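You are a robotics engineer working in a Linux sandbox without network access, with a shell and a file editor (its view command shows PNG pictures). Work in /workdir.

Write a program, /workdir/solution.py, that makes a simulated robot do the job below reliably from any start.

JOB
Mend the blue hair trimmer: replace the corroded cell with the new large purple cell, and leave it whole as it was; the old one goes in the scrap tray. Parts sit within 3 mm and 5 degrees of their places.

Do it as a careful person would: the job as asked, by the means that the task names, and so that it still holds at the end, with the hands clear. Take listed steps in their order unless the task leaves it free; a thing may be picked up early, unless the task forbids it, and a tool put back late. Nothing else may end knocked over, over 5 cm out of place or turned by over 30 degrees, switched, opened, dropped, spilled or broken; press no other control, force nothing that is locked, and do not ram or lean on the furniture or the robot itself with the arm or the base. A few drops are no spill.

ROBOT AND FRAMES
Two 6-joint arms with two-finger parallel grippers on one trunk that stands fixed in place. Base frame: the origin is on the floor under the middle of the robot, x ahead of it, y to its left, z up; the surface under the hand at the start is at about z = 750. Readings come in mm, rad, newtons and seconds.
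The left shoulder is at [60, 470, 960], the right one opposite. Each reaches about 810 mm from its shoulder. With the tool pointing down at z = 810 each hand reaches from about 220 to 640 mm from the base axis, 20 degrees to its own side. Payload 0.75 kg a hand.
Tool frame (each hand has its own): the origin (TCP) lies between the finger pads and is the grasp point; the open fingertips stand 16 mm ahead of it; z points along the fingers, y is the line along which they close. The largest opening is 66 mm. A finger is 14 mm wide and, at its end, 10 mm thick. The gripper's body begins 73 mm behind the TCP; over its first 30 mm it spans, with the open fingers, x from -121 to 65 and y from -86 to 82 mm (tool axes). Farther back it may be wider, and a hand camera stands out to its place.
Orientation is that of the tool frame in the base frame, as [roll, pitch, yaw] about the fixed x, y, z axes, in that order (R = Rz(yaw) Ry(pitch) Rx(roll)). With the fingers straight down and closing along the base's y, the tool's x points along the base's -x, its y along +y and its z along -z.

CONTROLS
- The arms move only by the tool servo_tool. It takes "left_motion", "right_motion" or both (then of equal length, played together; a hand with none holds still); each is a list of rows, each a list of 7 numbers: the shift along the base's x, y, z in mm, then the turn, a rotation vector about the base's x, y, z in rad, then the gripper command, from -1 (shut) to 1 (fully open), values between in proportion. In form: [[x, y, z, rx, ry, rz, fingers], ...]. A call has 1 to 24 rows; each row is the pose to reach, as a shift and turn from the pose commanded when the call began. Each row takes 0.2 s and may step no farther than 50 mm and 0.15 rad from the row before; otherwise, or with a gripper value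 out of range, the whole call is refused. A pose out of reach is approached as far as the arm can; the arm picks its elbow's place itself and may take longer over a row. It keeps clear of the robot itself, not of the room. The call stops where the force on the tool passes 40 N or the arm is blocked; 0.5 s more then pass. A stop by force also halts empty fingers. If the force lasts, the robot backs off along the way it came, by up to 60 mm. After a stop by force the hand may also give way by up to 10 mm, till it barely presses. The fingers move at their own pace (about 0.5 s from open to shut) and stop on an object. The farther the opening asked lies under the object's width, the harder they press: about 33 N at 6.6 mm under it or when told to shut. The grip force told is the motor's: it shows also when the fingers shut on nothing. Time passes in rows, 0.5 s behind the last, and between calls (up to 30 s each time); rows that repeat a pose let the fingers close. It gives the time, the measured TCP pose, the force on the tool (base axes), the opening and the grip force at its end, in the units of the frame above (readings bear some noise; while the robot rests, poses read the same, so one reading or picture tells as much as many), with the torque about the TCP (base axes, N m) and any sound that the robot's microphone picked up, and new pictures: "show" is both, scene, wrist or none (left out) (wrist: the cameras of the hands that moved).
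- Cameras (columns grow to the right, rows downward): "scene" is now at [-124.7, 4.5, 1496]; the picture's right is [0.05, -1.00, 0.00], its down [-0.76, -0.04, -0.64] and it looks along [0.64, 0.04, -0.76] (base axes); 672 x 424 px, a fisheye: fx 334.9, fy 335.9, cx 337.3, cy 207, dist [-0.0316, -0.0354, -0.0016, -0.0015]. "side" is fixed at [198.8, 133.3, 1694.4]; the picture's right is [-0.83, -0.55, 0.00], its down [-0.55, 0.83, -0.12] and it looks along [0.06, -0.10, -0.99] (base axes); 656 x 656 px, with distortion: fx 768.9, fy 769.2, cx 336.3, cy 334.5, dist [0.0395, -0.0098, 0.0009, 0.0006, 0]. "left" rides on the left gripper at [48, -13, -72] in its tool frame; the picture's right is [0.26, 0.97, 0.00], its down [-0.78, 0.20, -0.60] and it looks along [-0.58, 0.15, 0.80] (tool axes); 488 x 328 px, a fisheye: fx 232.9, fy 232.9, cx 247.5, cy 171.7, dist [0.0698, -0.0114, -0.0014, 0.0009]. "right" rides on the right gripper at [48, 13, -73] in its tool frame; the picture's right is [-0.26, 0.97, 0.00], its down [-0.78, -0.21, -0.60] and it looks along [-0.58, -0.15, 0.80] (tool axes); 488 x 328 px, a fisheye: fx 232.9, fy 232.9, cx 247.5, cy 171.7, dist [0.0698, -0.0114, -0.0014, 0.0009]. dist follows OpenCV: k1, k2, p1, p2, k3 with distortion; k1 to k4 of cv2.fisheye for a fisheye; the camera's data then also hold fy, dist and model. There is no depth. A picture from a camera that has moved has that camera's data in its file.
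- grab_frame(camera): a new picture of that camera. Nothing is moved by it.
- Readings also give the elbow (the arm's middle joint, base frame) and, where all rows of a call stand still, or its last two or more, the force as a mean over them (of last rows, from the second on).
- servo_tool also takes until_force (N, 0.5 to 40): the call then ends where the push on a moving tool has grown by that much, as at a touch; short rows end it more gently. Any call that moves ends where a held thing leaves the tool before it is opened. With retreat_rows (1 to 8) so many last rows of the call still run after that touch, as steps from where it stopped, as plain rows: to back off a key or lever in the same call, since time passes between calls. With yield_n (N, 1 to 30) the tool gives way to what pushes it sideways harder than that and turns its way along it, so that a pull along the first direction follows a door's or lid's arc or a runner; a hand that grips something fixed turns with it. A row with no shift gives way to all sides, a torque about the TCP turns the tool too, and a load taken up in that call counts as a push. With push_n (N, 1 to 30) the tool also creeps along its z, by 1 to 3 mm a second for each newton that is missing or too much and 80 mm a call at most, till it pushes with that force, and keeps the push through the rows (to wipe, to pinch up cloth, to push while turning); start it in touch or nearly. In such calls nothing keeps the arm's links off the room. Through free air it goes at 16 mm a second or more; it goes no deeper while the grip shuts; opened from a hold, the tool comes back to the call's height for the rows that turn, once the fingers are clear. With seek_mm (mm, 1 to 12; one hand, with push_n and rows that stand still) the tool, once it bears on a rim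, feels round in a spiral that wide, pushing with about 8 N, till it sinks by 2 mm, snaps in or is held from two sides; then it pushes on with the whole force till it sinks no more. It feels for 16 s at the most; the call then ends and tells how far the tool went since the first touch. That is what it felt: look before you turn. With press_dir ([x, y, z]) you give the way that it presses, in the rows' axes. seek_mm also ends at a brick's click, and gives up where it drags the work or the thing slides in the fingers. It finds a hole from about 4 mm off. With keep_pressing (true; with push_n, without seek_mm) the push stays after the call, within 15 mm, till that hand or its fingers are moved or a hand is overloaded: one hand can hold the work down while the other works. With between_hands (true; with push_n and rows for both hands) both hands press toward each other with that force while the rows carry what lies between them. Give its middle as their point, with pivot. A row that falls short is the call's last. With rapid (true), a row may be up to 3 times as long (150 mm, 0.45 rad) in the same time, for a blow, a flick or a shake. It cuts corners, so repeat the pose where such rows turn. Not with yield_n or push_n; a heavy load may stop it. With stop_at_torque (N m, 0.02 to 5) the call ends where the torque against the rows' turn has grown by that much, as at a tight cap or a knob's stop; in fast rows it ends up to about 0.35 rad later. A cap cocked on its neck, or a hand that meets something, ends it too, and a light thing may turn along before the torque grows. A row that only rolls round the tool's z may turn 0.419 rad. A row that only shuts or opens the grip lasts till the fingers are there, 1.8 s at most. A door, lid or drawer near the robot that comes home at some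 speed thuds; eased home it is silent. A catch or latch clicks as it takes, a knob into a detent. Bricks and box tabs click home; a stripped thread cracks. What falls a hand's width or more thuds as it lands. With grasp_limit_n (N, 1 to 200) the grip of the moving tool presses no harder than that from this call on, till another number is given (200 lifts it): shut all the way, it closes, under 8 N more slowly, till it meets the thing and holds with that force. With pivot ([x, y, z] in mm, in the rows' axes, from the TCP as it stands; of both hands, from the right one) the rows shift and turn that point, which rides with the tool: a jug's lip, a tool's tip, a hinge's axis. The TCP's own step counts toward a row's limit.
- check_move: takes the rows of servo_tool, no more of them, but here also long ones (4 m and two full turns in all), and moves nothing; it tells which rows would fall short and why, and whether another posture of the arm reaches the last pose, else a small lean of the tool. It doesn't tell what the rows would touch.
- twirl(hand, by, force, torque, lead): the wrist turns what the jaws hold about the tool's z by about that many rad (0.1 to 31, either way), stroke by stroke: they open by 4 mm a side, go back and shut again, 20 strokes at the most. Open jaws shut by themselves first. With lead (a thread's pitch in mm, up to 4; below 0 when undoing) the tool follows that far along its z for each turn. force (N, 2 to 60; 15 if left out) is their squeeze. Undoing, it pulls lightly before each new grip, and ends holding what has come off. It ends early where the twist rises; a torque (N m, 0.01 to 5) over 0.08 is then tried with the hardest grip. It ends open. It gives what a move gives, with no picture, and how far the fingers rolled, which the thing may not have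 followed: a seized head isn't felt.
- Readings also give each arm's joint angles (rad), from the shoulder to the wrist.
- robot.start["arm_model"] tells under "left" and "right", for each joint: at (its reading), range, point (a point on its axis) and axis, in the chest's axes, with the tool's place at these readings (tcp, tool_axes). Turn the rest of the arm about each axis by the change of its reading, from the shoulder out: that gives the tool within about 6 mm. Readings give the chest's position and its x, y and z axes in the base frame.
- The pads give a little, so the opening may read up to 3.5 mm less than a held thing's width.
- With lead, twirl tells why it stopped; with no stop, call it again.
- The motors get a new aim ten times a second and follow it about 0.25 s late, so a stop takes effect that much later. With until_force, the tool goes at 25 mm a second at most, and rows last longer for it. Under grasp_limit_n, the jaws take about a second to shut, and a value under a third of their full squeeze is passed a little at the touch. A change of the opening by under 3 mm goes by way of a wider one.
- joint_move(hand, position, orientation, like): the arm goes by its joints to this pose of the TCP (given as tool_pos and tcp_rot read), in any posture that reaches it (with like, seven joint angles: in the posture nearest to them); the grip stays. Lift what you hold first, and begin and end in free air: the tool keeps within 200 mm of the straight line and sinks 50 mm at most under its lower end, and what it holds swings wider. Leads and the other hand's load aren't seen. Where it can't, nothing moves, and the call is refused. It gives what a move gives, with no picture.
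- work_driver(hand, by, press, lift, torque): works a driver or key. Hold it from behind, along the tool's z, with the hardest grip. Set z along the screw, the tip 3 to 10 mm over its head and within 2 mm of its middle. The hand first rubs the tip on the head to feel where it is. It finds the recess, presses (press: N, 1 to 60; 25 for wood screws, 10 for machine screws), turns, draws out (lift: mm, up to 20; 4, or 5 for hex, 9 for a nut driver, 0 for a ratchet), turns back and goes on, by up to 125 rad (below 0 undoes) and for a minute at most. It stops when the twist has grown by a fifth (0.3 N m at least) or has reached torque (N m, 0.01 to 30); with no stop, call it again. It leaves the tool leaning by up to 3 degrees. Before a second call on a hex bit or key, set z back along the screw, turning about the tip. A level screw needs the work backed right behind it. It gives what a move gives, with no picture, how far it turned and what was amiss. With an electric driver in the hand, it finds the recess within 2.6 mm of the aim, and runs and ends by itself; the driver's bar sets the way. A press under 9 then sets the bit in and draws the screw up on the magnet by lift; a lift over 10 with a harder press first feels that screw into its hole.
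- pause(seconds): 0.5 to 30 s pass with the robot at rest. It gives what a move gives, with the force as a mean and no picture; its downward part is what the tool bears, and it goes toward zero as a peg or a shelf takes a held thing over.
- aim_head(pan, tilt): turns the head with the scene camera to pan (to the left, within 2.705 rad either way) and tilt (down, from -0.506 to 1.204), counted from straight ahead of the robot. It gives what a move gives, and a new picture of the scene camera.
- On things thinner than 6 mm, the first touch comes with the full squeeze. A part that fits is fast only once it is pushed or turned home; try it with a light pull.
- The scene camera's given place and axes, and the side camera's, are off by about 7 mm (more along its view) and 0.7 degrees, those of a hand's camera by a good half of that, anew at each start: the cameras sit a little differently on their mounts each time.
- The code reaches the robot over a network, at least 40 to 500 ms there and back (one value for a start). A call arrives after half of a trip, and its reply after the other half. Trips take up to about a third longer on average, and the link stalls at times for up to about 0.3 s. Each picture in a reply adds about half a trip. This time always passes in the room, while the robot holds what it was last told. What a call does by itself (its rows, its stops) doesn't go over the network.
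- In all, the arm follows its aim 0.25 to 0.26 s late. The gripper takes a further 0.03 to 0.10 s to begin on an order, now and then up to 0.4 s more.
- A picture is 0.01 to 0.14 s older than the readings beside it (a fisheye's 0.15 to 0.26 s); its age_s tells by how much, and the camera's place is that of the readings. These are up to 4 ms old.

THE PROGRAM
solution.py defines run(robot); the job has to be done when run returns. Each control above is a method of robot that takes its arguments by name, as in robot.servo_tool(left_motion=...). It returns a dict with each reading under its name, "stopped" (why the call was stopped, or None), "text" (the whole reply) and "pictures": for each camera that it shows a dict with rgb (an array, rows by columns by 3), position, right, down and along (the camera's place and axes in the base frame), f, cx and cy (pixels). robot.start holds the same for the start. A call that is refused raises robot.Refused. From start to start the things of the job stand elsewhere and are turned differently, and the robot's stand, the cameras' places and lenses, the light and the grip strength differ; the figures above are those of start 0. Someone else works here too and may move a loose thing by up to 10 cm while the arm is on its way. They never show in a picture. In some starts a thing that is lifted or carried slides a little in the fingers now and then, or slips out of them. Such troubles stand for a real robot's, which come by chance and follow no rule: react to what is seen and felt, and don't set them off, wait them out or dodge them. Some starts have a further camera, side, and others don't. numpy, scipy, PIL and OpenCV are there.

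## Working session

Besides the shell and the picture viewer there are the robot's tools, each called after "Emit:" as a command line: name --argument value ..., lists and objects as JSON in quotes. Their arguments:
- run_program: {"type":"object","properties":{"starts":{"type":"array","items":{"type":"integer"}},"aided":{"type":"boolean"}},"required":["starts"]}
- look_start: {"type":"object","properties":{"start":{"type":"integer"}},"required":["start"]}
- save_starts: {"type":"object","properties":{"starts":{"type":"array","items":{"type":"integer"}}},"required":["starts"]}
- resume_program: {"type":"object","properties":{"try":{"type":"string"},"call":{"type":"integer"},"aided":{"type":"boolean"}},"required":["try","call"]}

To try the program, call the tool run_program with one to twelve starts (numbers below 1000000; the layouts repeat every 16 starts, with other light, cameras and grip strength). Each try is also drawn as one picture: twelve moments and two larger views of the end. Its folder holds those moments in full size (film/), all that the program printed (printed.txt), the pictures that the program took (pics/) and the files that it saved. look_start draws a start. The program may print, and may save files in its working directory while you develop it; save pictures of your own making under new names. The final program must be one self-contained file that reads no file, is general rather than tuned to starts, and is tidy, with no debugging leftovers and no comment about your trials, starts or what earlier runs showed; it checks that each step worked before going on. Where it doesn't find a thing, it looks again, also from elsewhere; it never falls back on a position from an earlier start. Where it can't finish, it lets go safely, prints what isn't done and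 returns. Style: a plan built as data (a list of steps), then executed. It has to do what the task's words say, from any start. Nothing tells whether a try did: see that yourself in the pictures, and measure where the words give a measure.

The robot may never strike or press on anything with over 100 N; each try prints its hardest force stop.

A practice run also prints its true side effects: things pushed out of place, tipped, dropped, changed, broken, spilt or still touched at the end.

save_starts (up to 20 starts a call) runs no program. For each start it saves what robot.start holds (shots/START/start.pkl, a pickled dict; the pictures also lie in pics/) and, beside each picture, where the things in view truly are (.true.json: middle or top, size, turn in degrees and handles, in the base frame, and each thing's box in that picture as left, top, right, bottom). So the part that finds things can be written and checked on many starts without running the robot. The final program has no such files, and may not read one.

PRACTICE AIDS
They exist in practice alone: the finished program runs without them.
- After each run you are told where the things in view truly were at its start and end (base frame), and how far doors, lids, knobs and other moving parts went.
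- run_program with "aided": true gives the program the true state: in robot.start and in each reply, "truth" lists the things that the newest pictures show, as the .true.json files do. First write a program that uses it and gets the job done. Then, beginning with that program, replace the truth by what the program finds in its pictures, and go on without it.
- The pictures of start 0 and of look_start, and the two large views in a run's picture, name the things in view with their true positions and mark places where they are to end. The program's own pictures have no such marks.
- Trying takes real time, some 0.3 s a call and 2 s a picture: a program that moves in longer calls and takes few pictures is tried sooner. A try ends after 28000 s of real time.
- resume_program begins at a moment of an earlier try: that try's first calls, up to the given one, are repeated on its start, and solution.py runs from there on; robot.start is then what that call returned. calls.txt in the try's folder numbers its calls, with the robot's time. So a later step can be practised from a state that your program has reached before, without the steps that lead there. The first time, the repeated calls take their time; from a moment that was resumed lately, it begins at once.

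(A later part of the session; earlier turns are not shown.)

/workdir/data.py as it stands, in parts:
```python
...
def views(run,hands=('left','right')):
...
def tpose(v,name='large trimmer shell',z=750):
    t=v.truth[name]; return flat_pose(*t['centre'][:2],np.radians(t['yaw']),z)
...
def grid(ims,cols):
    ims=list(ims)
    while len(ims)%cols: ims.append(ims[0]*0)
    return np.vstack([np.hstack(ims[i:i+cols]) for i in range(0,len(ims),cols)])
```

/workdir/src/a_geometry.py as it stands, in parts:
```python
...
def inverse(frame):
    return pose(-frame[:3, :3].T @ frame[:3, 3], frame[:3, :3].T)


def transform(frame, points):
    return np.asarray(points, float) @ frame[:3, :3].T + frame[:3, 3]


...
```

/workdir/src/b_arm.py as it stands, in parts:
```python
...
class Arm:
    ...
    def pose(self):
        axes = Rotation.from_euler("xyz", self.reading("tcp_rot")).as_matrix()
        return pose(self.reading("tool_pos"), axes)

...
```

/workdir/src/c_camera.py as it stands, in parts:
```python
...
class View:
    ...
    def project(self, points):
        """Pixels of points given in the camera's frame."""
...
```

View /workdir/v/m.png

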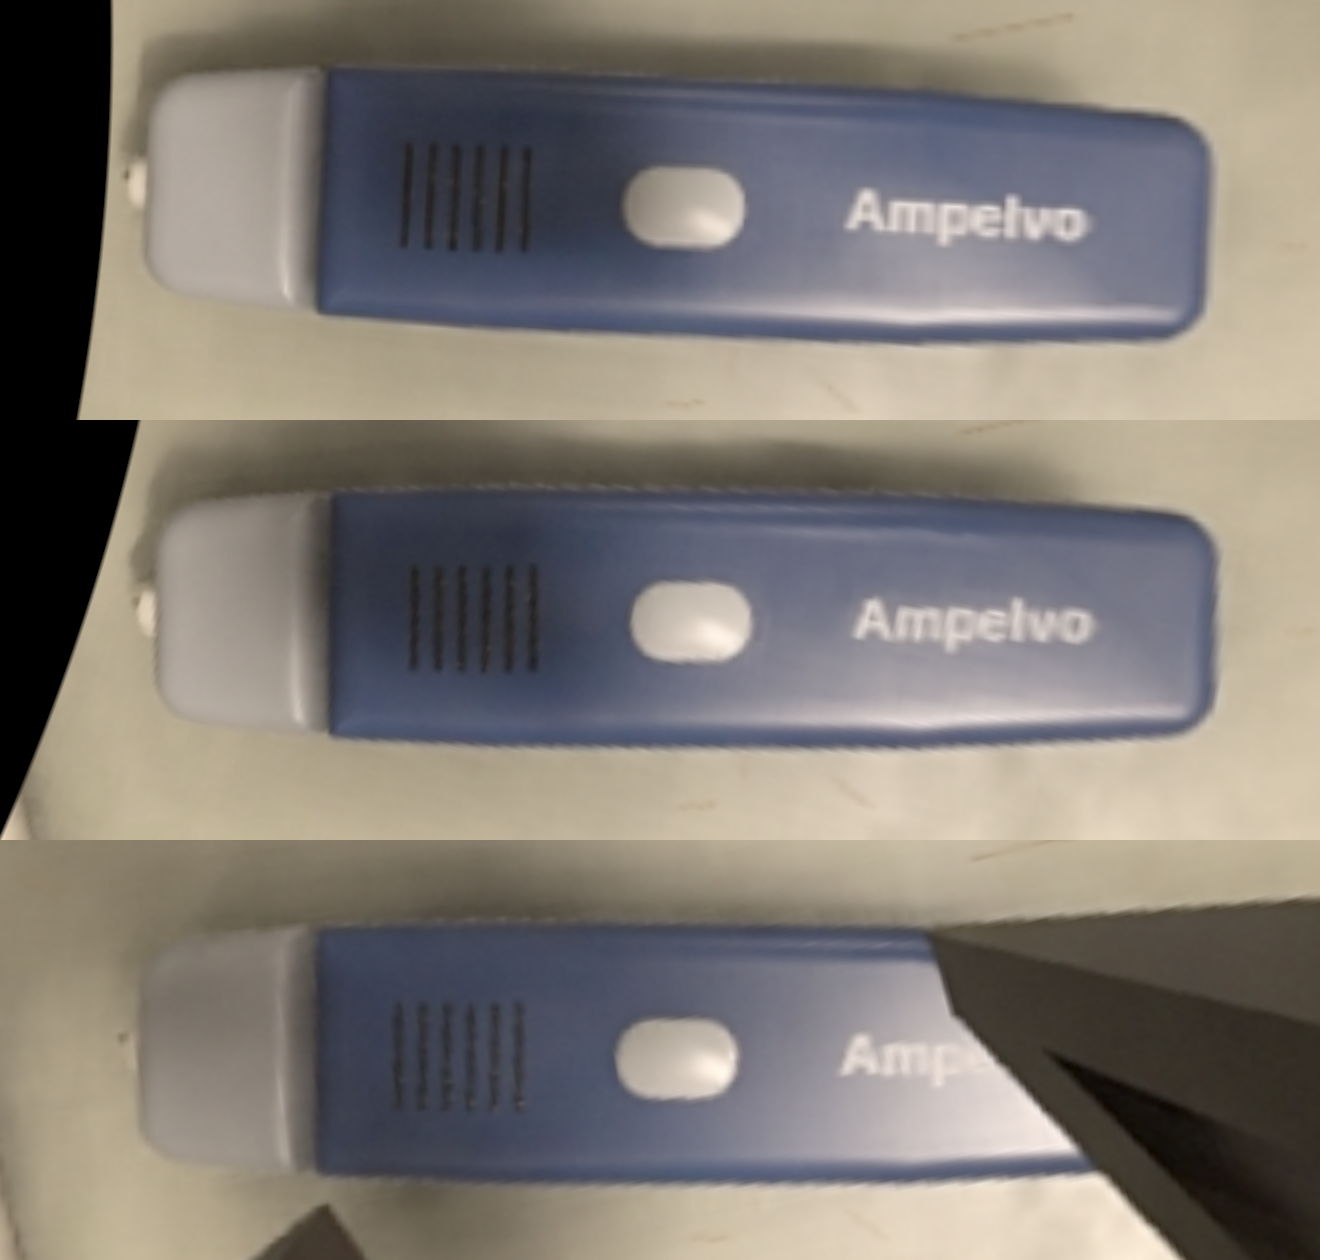

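```bash
cd /workdir && ls && cat src/a_geometry.py src/b_arm.py src/c_camera.py
```

```text
__pycache__
data.py
dev.py
kin.py
lib.py
mont.py
pics
runs
shots
solution.py
src
start0
tools_list.py
v
import math

import cv2
import numpy as np
from scipy import ndimage
from scipy.spatial.transform import Rotation

# ---------------------------------------------------------------- geometry

BENCH_Z = 750.0
UP = np.array([0.0, 0.0, 1.0])
TOOL_DOWN = np.diag([-1.0, 1.0, -1.0])


class Failure(Exception):
    """A step can't be done."""


def rotation(vector):
    return Rotation.from_rotvec(np.asarray(vector, float)).as_matrix()


def rotation_vector(matrix):
    return Rotation.from_matrix(matrix).as_rotvec()


def wrap(angle):
    return (angle + math.pi) % (2 * math.pi) - math.pi


def pose(position=(0, 0, 0), axes=None):
    result = np.eye(4)
    result[:3, 3] = position
    if axes is not None:
        result[:3, :3] = axes
    return result


def flat_pose(x, y, yaw, z=BENCH_Z):
    return pose((x, y, z), rotation(UP * yaw))


def tool_pose(position, heading, lean=0.0):
    """Fingers down, camera looking toward `heading`; a positive lean moves the wrist that way."""
    return pose(position, rotation(UP * heading) @ rotation((0, lean, 0)) @ TOOL_DOWN)


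def inverse(frame):
    return pose(-frame[:3, :3].T @ frame[:3, 3], frame[:3, :3].T)


def transform(frame, points):
    return np.asarray(points, float) @ frame[:3, :3].T + frame[:3, 3]


def shifted(frame, shift):
    return pose(frame[:3, 3] + shift, frame[:3, :3])


def yaw_of(frame):
    return math.atan2(frame[1, 0], frame[0, 0])


def difference(start, end):
    """Shift and rotation vector that lead from one pose to the other, in the outer frame."""
    return np.r_[end[:3, 3] - start[:3, 3], rotation_vector(end[:3, :3] @ start[:3, :3].T)]


def moved(frame, change):
    return pose(frame[:3, 3] + change[:3], rotation(change[3:]) @ frame[:3, :3])


def norm(vector):
    return float(np.linalg.norm(vector))


class Kinematics:
    """Closed-form model of one arm: base yaw, shoulder, elbow, forearm roll, wrist, tool roll."""

    def __init__(self, start, hand):
        model = start["arm_model"][hand]
        points = np.array(model["point"]) + start["chest position"]
        tcp = np.array(model["tcp"]) + start["chest position"]
        self.shoulder = points[1]
        self.upper = norm(points[3] - points[1])
        self.fore = norm(points[5] - points[3])
        self.hand = norm(tcp - points[5])

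    def forward(self, q):
        turn = rotation(UP * q[0])
        upper = turn @ rotation((0, q[1], 0))
        fore = upper @ rotation((0, q[2], 0))
        axes = fore @ Rotation.from_euler("ZYZ", q[3:]).as_matrix()
        return pose(self.shoulder + self.upper * upper[:, 2] + self.fore * fore[:, 2]
                    + self.hand * axes[:, 2], axes)

    def joints(self, frame):
        """Joint angles for a tool pose, or None if it is too far away."""
        x, y, z = frame[:3, 3] - self.hand * frame[:3, 2] - self.shoulder
        cosine = (x * x + y * y + z * z - self.upper ** 2 - self.fore ** 2) / (2 * self.upper * self.fore)
        if abs(cosine) >= 1:
            return None
        elbow = math.acos(cosine)
        shoulder = math.atan2(math.hypot(x, y), z) - math.atan2(
            self.fore * math.sin(elbow), self.upper + self.fore * cosine)
        yaw = math.atan2(y, x)
        wrist = (rotation(UP * yaw) @ rotation((0, shoulder + elbow, 0))).T @ frame[:3, :3]
        return np.array([yaw, shoulder, elbow, math.atan2(wrist[1, 2], wrist[0, 2]),
                         math.acos(np.clip(wrist[2, 2], -1, 1)), math.atan2(wrist[2, 1], -wrist[2, 0])])

    def margin(self, frame):
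        """How far (rad) a pose keeps from joint limits and singular postures; below 0 it is unusable."""
        q = self.joints(frame)
        if q is None:
            return -1.0
        return min(1.38 - q[1], q[2] - 0.25, 2.6 - q[2], 1.9 - abs(q[3]), q[4] - 0.25, 2.12 - q[4],
                   2.97 - abs(q[5]))


# ---------------------------------------------------------------- arm motion

# Joint friction: how far the command leads a joint (rad) when it moves one way or the other.
LEAD_RISING = np.array([0.001, -0.005, 0.001, 0.005, 0.002, 0.001])
LEAD_FALLING = np.array([-0.001, -0.035, -0.014, -0.003, -0.005, -0.001])
FULL_OPENING = 66.0
MAX_ROWS = 24


class Arm:
    """One arm, moved so that its *measured* pose gets to where it is asked to be."""

    def __init__(self, rig, hand):
        self.rig, self.hand = rig, hand
        self.kinematics = Kinematics(rig.reply, hand)
        self.command = self.pose
        self.fingers = 1.0 if self.width > 60 else -1.0

    @property
    def pose(self):
        axes = Rotation.from_euler("xyz", self.reading("tcp_rot")).as_matrix()
        return pose(self.reading("tool_pos"), axes)

    @property
    def width(self):
        return self.reading("width")

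    @property
    def force(self):
        return np.array(self.rig.reply.get(self.hand + "_mean force", self.reading("force")))

    def reading(self, name):
        return self.rig.reply[f"{self.hand}_{name}"]

    def send(self, commands, **options):
        """Play commanded poses; returns False if the robot stopped early."""
        for first in range(0, len(commands), MAX_ROWS):
            part = commands[first:first + MAX_ROWS]
            rows = [[*map(float, difference(self.command, frame)), self.fingers] for frame in part]
            reply = self.rig.call("servo_tool", **{self.hand + "_motion": rows}, **options)
            self.command = part[-1]
            if reply["stopped"] or "out of reach" in reply["text"]:
                self.command = self.pose
                return False
        return True

    def lead(self):
        """How far the command is ahead of each joint now."""
        return self.kinematics.joints(self.command) - self.kinematics.joints(self.pose)

    def follow(self, path, rest=1, **options):
        """Pass through poses, commanding each joint ahead by what its friction takes."""
        before = self.kinematics.joints(self.pose)
        lead = self.lead()
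        commands = []
        for frame in path:
            q = self.kinematics.joints(frame)
            rising, falling = q - before > 0.002, q - before < -0.002
            lead = np.where(rising, LEAD_RISING, np.where(falling, LEAD_FALLING, lead))
            before = np.where(rising | falling, q, before)
            commands.append(self.kinematics.forward(q + lead))
        return self.send(commands + commands[-1:] * rest, **options)

    def line(self, target, step=25.0, **options):
        """Straight move."""
        start = self.pose
        change = difference(start, target)
        count = max(1, math.ceil(norm(change[:3]) / step), math.ceil(norm(change[3:]) / 0.08))
        return self.follow([moved(start, change * (i + 1) / count) for i in range(count)], **options)

    def swing(self, target, **options):
        """Long move by the joints, never lower than a straight line would be."""
        start = self.pose
        first, last = self.kinematics.joints(start), self.kinematics.joints(target)
        fine = [self.kinematics.forward(first + (last - first) * i / 200) for i in range(201)]
        path, before = [], start
        for i, frame in enumerate(fine):
            sag = start[2, 3] + (target[2, 3] - start[2, 3]) * i / 200 - frame[2, 3]
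            raised = shifted(frame, UP * max(sag, 0))
            frame = raised if self.kinematics.margin(raised) > -0.1 else frame
            change = difference(before, frame)
            if norm(change[:3]) > 24 or norm(change[3:]) > 0.09 or i == 200:
                path.append(frame)
                before = frame
        return self.follow(path, **options)

    def grip(self, opening, **options):
        self.fingers = float(np.clip(2 * opening / FULL_OPENING - 1, -1, 1))
        return self.send([self.command] * 3, **options)

    def jump(self, target):
        """Move by joint_move, which also makes the commanded pose known."""
        self.rig.call("joint_move", hand=self.hand, position=target[:3, 3].tolist(),
                      orientation=Rotation.from_matrix(target[:3, :3]).as_euler("xyz").tolist())
        self.command = target


class Rig:
    """The robot and its latest readings."""

    def __init__(self, robot):
        self.robot = robot
        self.reply = robot.start
        self.left, self.right = Arm(self, "left"), Arm(self, "right")

    def call(self, name, **arguments):
        self.reply = getattr(self.robot, name)(**arguments)
        return self.reply

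    def picture(self, camera):
        return self.robot.grab_frame(camera=camera)["pictures"][camera]


# ---------------------------------------------------------------- cameras

class View:
    """A picture with its lens model and the camera's pose as the robot reads it."""

    def __init__(self, picture):
        self.rgb = picture["rgb"].astype(np.float32)
        axes = np.array([picture["right"], picture["down"], picture["along"]], float).T
        self.pose = pose(picture["position"], Rotation.from_matrix(axes).as_matrix())
        self.focal = np.array([picture["f"], picture.get("fy", picture["f"])], float)
        self.centre = np.array([picture["cx"], picture["cy"]], float)
        self.dist = np.r_[np.array(picture.get("dist", ()), float), np.zeros(5)][:5]
        self.fisheye = picture.get("model") == "fisheye"

    def project(self, points):
        """Pixels of points given in the camera's frame."""
        x, y, z = np.moveaxis(points, -1, 0)
        k = self.dist
        if self.fisheye:
            radius = np.hypot(x, y) + 1e-9
            angle = np.minimum(np.arctan2(radius, z), 1.45)
            a = angle * angle
            scale = angle * (1 + a * (k[0] + a * (k[1] + a * (k[2] + a * k[3])))) / radius
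            u, v = x * scale, y * scale
        else:
            x, y = x / np.maximum(z, 1), y / np.maximum(z, 1)
            a = np.minimum(x * x + y * y, 1.5)
            scale = 1 + a * (k[0] + a * (k[1] + a * k[4]))
            u = x * scale + 2 * k[2] * x * y + k[3] * (a + 2 * x * x)
            v = y * scale + k[2] * (a + 2 * y * y) + 2 * k[3] * x * y
        return np.stack([u, v], -1) * self.focal + self.centre

    def sample(self, image, pixels, outside=0):
        """Values of an image at a 2-D array of pixel positions."""
        return cv2.remap(image, pixels.astype(np.float32), None, cv2.INTER_LINEAR,
                         borderMode=cv2.BORDER_CONSTANT, borderValue=(outside,) * 3)
```

```bash
cd /workdir && cat dev.py data.py mont.py solution.py && ls runs shots/0 shots/0/pics
```

```text
import glob,pickle,sys,os,traceback,time
for _f in sorted(glob.glob('/workdir/src/*.py')): exec(compile(open(_f).read(),_f,'exec'),globals())
np.set_printoptions(precision=1,suppress=True,linewidth=170)
class Proxy:
    def __init__(s,r): s._r=r; s.start=r.start; s.Refused=r.Refused; s.log=[]; s.last=r.start
    def __getattr__(s,n):
        def f(**k):
            r=getattr(s._r,n)(**k); s.log.append((n,k,r))
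            if 't' in r: s.last=r
            return r
        return f
    def truth(s,name):
        for r in [l[2] for l in s.log[::-1]]+[s.start]:
            for t in r.get('truth') or []:
                if t['name']==name and 'centre' in t: return t
def truth_pose(px,name):
    t=px.truth(name); return flat_pose(*t['centre'][:2],np.radians(t['yaw']))
def tell(arm,tag='',target=None):
    r=arm.rig.reply; e=difference(target if target is not None else arm.command,arm.pose)
    extra=[x for x in r['text'].split('\n') if not x.startswith(('left_','right_','t:','chest','head')) and 'joints allow' not in x]
    print(f"[{len(arm.rig.robot.log)}] {tag} {arm.hand[0]} t={r['t']} p={arm.pose[:3,3]} e={e[:3]} {np.degrees(e[3:])} F={arm.force} T={np.round(norm(arm.reading('wrist_torque')),2)} w={arm.width}",*extra)
def harness(fn):
    def run(robot):
        px=Proxy(robot); old=sys.stdout; sys.stdout=open('out.txt','w',buffering=1); err=None
        try: fn(px)
        except Exception: err=traceback.format_exc(); print(err)
        sys.stdout=old
        pickle.dump((px.start,px.log),open('log.pkl','wb'))
        if err: print(err[-900:])
    return run
from dev import *
def views(run,hands=('left','right')):
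    st,log=pickle.load(open(f'/workdir/runs/{run}/log.pkl','rb')); out=[]; last=st; tr={}
    for i,(f,k,r) in enumerate([('start',{},st)]+log):
        if 't' in r: last=r
        for t in r.get('truth') or []:
            if 'centre' in t: tr[t['name']]=t
        for c,p in (r.get('pictures') or {}).items():
            if c in hands:
                v=View(p); v.hand=c; v.call=i; v.run=run; v.truth=dict(tr); v.start=st; v.pic=p
                if c in('left','right'):
                    v.tool=pose(last[c+'_tool_pos'],Rotation.from_euler('xyz',last[c+'_tcp_rot']).as_matrix()); v.width=last[c+'_width']; v.reply=last
                out.append(v)
    return out
def tpose(v,name='large trimmer shell',z=750):
    t=v.truth[name]; return flat_pose(*t['centre'][:2],np.radians(t['yaw']),z)
def ortho(v,C_O,z,xr=(-110,110),yr=(-35,35),s=6):
    X,Y=np.meshgrid(np.arange(xr[0],xr[1],1/s),np.arange(yr[1],yr[0],-1/s))
    return v.sample(v.rgb,v.project(transform(C_O,np.stack([X,Y,X*0+z],-1))))
def save(name,im,gamma=0.7): cv2.imwrite('/workdir/v/'+name,(255*(np.clip(im,0,255)/255)**gamma).astype(np.uint8)[...,::-1])
def grid(ims,cols):
    ims=list(ims)
    while len(ims)%cols: ims.append(ims[0]*0)
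    return np.vstack([np.hstack(ims[i:i+cols]) for i in range(0,len(ims),cols)])
import sys,cv2,numpy as np,glob,os
def mont(fs,out,cols=3,scale=1.0):
    ims=[]
    for f in fs:
        im=cv2.imread(f); im=cv2.resize(im,None,fx=scale,fy=scale,interpolation=cv2.INTER_CUBIC if scale>1 else cv2.INTER_AREA)
        cv2.putText(im,'/'.join(f.split('/')[-3::2]),(5,16),0,0.5,(0,255,0),1); ims.append(im)
    H=max(i.shape[0] for i in ims); W=max(i.shape[1] for i in ims)
    ims=[cv2.copyMakeBorder(i,0,H-i.shape[0],0,W-i.shape[1],0) for i in ims]
    while len(ims)%cols: ims.append(ims[0]*0)
    cv2.imwrite(out,np.vstack([np.hstack(ims[i:i+cols]) for i in range(0,len(ims),cols)]))
if __name__=='__main__': mont(sys.argv[3:],'v/m.png',int(sys.argv[1]),float(sys.argv[2]))
import sys; sys.path.insert(0,'/workdir')
from dev import *
@harness
def run(px):
    rig=Rig(px); rng=np.random.default_rng(1)
    T=truth_pose(px,'large trimmer shell'); C=truth_pose(px,'large purple cell')
    park={'left':tool_pose((280,380,950),-0.4),'right':tool_pose((280,-380,950),0.4)}
    for a in (rig.left,rig.right): a.jump(park[a.hand])
    rig.call('aim_head',pan=0.1,tilt=0.95)
    for a in (rig.left,rig.right):
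        for w in (66,45,25,0,66):
            a.grip(w,show='wrist')
        n=0
        while n<26:
            hd=rng.choice([0,math.pi,rng.uniform(-3.14,3.14),rng.uniform(-3.14,3.14)]); ln=rng.uniform(-0.7,0.4)
            O=T if n<21 else C
            look=np.array([rng.uniform(-50,50)*(n<21),0,15]); 
            P=O@tool_pose((0,0,0),hd,ln)
            cam=np.array([48,0,-72.]); d=np.array([-0.42,0,0.9]); dist=rng.uniform(110,190)
            P[:3,3]=transform(O,look)-P[:3,:3]@(cam+d*dist)
            if P[2,3]<815 or P[2,3]>900 or a.kinematics.margin(P)<0.05: continue
            up=shifted(a.pose,UP*max(0,850-a.pose[2,3]))
            a.swing(P,rest=2,show='wrist'); tell(a,'',P); print('   q',a.kinematics.joints(P).round(2),'lead',a.lead()*1e3); n+=1
        a.swing(park[a.hand])
runs:
002_start0
003_start0
004_start1
005_start4
006_start4
007_start4
008_start13
009_start13
010_start13
010_start4
011_start14
011_start3

shots/0:
pics
start.pkl

shots/0/pics:
000_left.json
000_left.png
000_left.true.json
000_right.json
000_right.png
000_right.true.json
000_scene.json
000_scene.png
000_scene.true.json
000_side.json
000_side.png
000_side.true.json
```

```bash
cd /workdir && ls runs/011_start14/pics | head -80 | tr '\n' ' '; python mont.py 4 0.8 $(ls runs/011_start14/pics/*right.png | sed -n '6,21p')
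```

```text
000_left.json 000_left.png 000_right.json 000_right.png 000_scene.json 000_scene.png 000_side.json 000_side.png 003_scene.json 003_scene.png 004_left.json 004_left.png 005_left.json 005_left.png 006_left.json 006_left.png 007_left.json 007_left.png 009_left.json 009_left.png 010_left.json 010_left.png 012_left.json 012_left.png 014_left.json 014_left.png 015_left.json 015_left.png 017_left.json 017_left.png 018_left.json 018_left.png 020_left.json 020_left.png 021_left.json 021_left.png 023_left.json 023_left.png 024_left.json 024_left.png 026_left.json 026_left.png 027_left.json 027_left.png 029_left.json 029_left.png 031_left.json 031_left.png 032_left.json 032_left.png 033_left.json 033_left.png 035_left.json 035_left.png 036_left.json 036_left.png 038_left.json 038_left.png 039_left.json 039_left.png 041_left.json 041_left.png 043_left.json 043_left.png 044_left.json 044_left.png 046_left.json 046_left.png 047_left.json 047_left.png 048_left.json 048_left.png 050_left.json 050_left.png 051_left.json 051_left.png 053_left.json 053_left.png 054_left.json 054_left.png 
```

View /workdir/v/m.png

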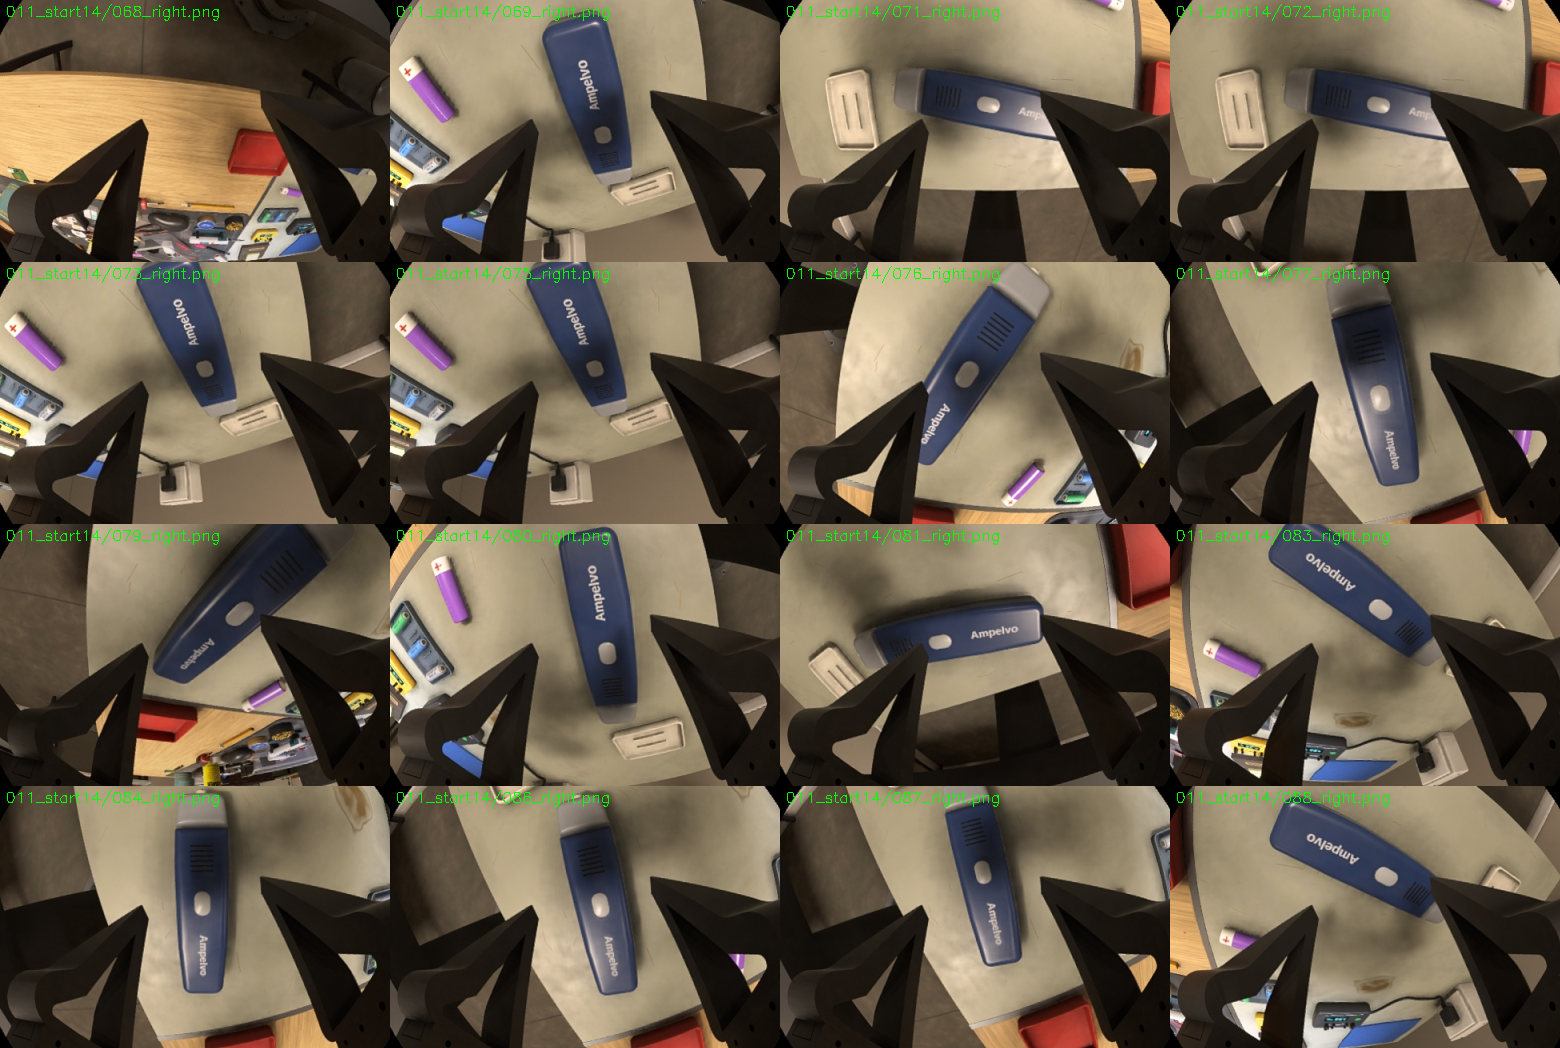

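View /workdir/start0/pics/000_scene.png

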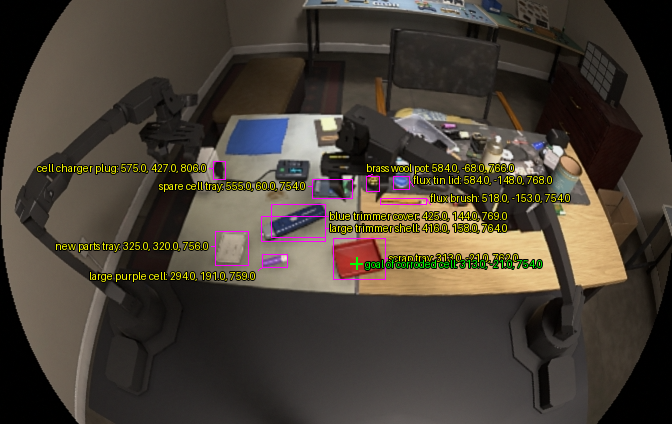

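```bash
cd /workdir && cat > t1.py <<'E'
from data import *
vs=views('011_start14')+views('011_start3')
rows=[]
for i,v in enumerate(vs):
    if 'large trimmer shell' not in v.truth: continue
    O=tpose(v); c=transform(inverse(O),v.pose[:3,3])
    rows.append((i,v.run,v.call,v.hand,c))
for r in rows:
    if abs(r[4][1])>70 and r[4][2]<140: print(r)
E
python t1.py; ls runs/009_start13/pics runs/008_start13/pics | tr '\n' ' '
```

```text
(16, '011_start14', 18, 'left', array([-63.4, -84.9, 126.3]))
(17, '011_start14', 19, 'left', array([  6.6, -88.3, 130.9]))
(26, '011_start14', 28, 'left', array([  21.4, -111.9,  117.9]))
(70, '011_start14', 73, 'right', array([  41.1, -141.4,  106.2]))
(86, '011_start14', 89, 'right', array([231.8, 124.5, 133.1]))
(106, '011_start3', 21, 'left', array([-11.4, 120.4, 117.6]))
(107, '011_start3', 22, 'left', array([-63.7, -83.8, 127.3]))
(108, '011_start3', 23, 'left', array([-63.8, -83.8, 127.4]))
(110, '011_start3', 25, 'left', array([  6. , -87.4, 131.9]))
(126, '011_start3', 41, 'left', array([  21.4, -113.6,  115.6]))
(156, '011_start3', 72, 'right', array([  78.8, -131.5,  115.3]))
(158, '011_start3', 74, 'right', array([ -13.4, -134. ,  139.6]))
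(165, '011_start3', 81, 'right', array([-183.1, -179.5,  130.9]))
(166, '011_start3', 82, 'right', array([-183.1, -179.8,  131.1]))
runs/008_start13/pics: 000_left.json 000_left.png 000_right.json 000_right.png 000_scene.json 000_scene.png 000_side.json 000_side.png 007_left.json 007_left.png 008_left.json 008_left.png 008_scene.json 008_scene.png 014_right.json 014_right.png 014_scene.json 014_scene.png 028_right.json 028_right.png 028_scene.json 028_scene.png 029_right.json 029_right.png 029_scene.json 029_scene.png 030_right.json 030_right.png 031_right.json 031_right.png 032_right.json 032_right.png 034_right.json 034_right.png 035_right.json 035_right.png 036_right.json 036_right.png 038_right.json 038_right.png 039_right.json 039_right.png 040_left.json 040_left.png 041_side.json 041_side.png  runs/009_start13/pics: 043_right.json 043_right.png 045_right.json 045_right.png 045_scene.json 045_scene.png 046_left.json 046_left.png 047_left.json 047_left.png 048_side.json 048_side.png 051_left.json 051_left.png 053_left.json 053_left.png 055_left.json 055_left.png 058_left.json 058_left.png 060_left.json 060_left.png 063_left.json 063_left.png 065_left.json 065_left.png 068_left.json 068_left.png 071_left.json 071_left.png 074_left.json 074_left.png 
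```

```bash
cd /workdir && python mont.py 3 1.3 runs/009_start13/pics/0{46,51,53,55,58,60,63,65,68}_left.png
```

```text
(no output)
```

View /workdir/v/m.png

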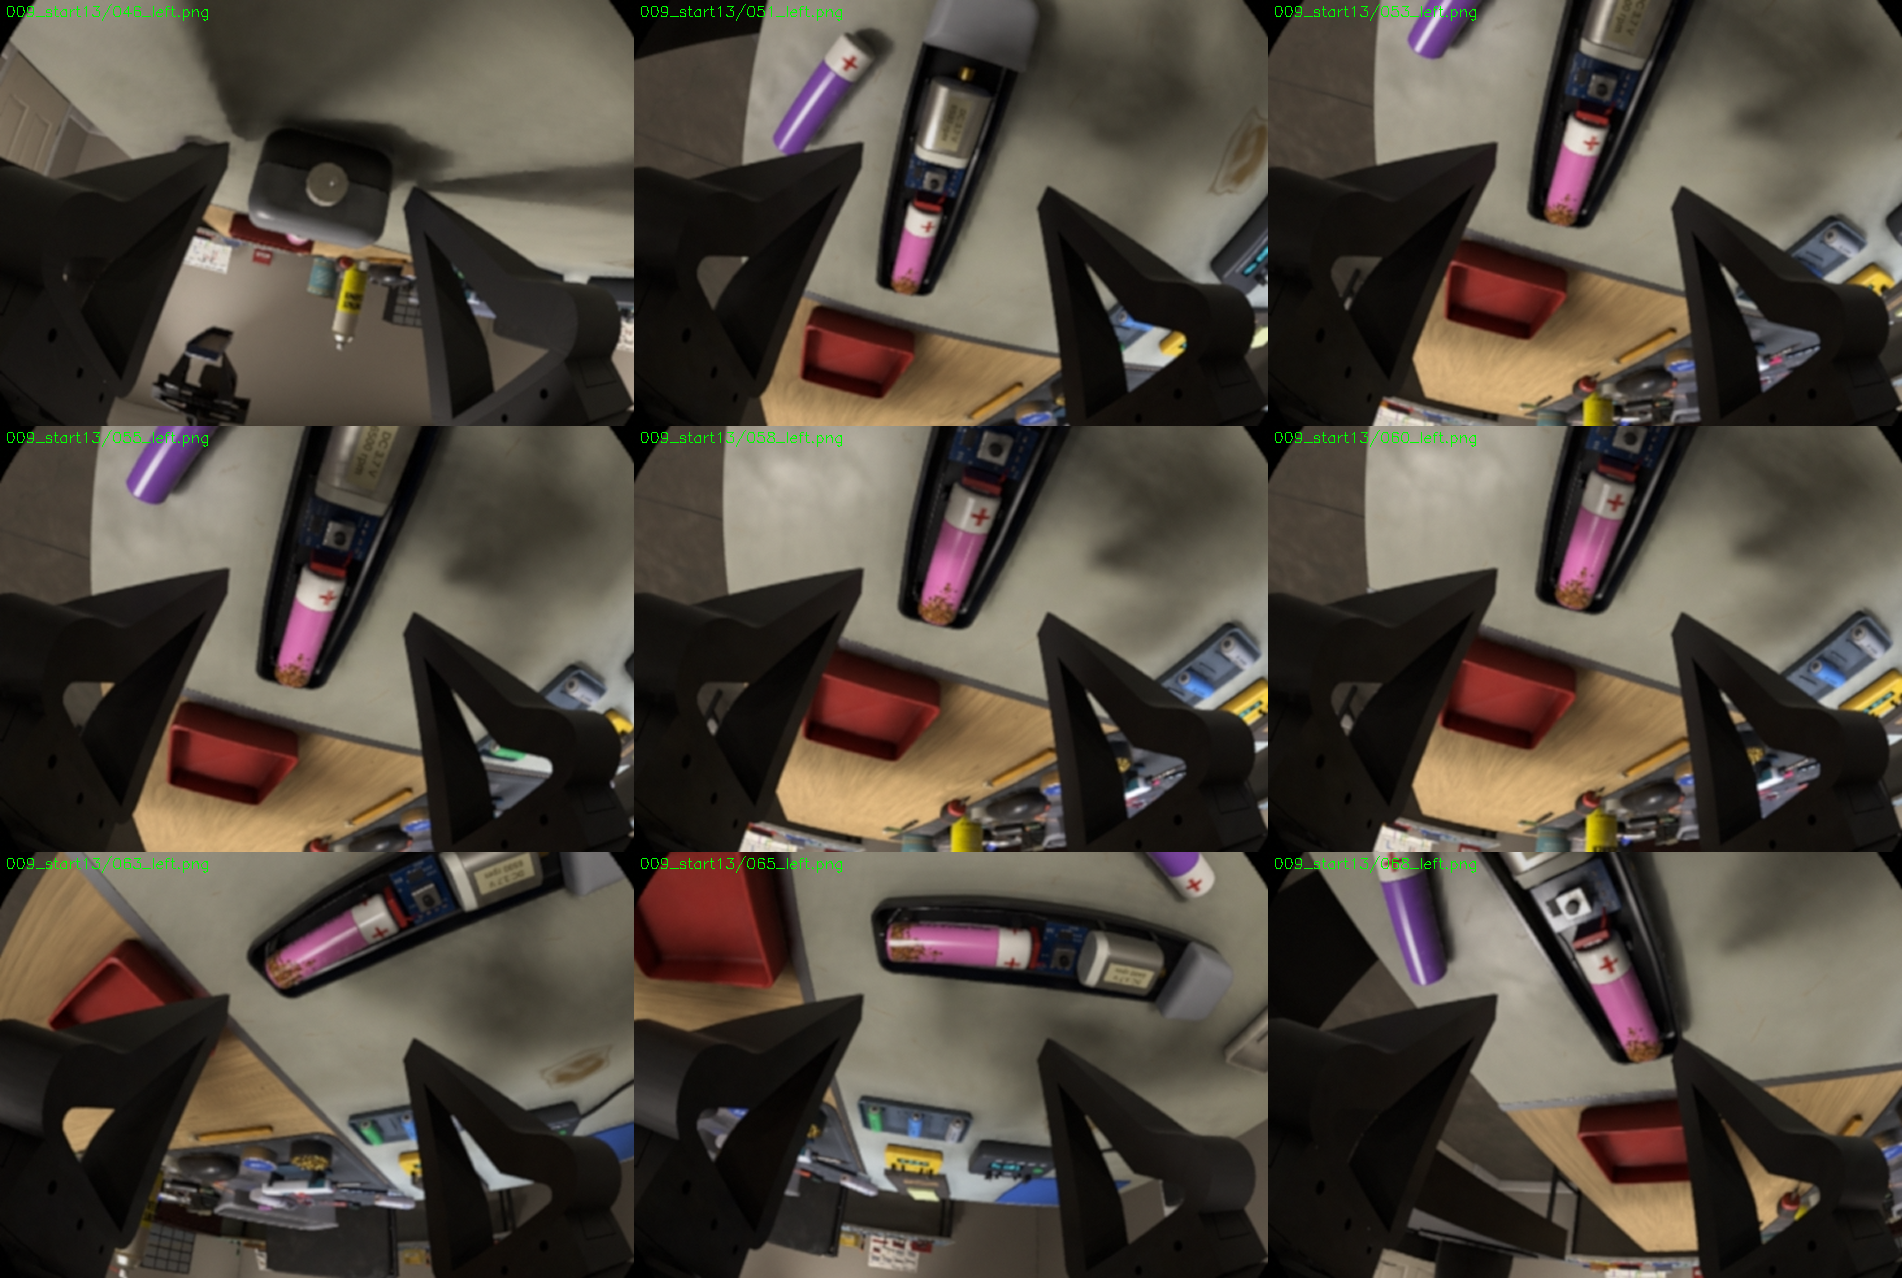

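```bash
cd /workdir && cat > t1.py <<'E'
from data import *
vs=[v for v in views('011_start14') if v.hand=='right']
ims=[]
for v in vs[1:5]:
    C=inverse(v.pose)@v.tool
    im=(255*(v.rgb/255)**0.45).astype(np.uint8); s=2
    im=cv2.resize(im,None,fx=s,fy=s,interpolation=cv2.INTER_CUBIC)
    for sg in(1,-1):
        for x in(-7,7):
            for z in (16,0,-20,-40):
                for dy in (0,10):
                    if dy and z!=16: continue
                    p=(v.project(transform(C,[x,sg*(v.width/2+dy),z]))+.5)*s-.5
                    cv2.circle(im,tuple(int(round(a)) for a in p),2,(255,0,0) if x>0 else (0,255,0),-1)
    print(v.width,inverse(C)[:3,3]); ims.append(im)
cv2.imwrite('v/m.png',grid(ims,2)[...,::-1])
E
python t1.py
```

```text
65.9 [ 48.   12.9 -72.8]
44.8 [ 48.   12.9 -72.8]
25.2 [ 48.   12.8 -72.7]
0.0 [ 48.1  12.8 -72.6]
```

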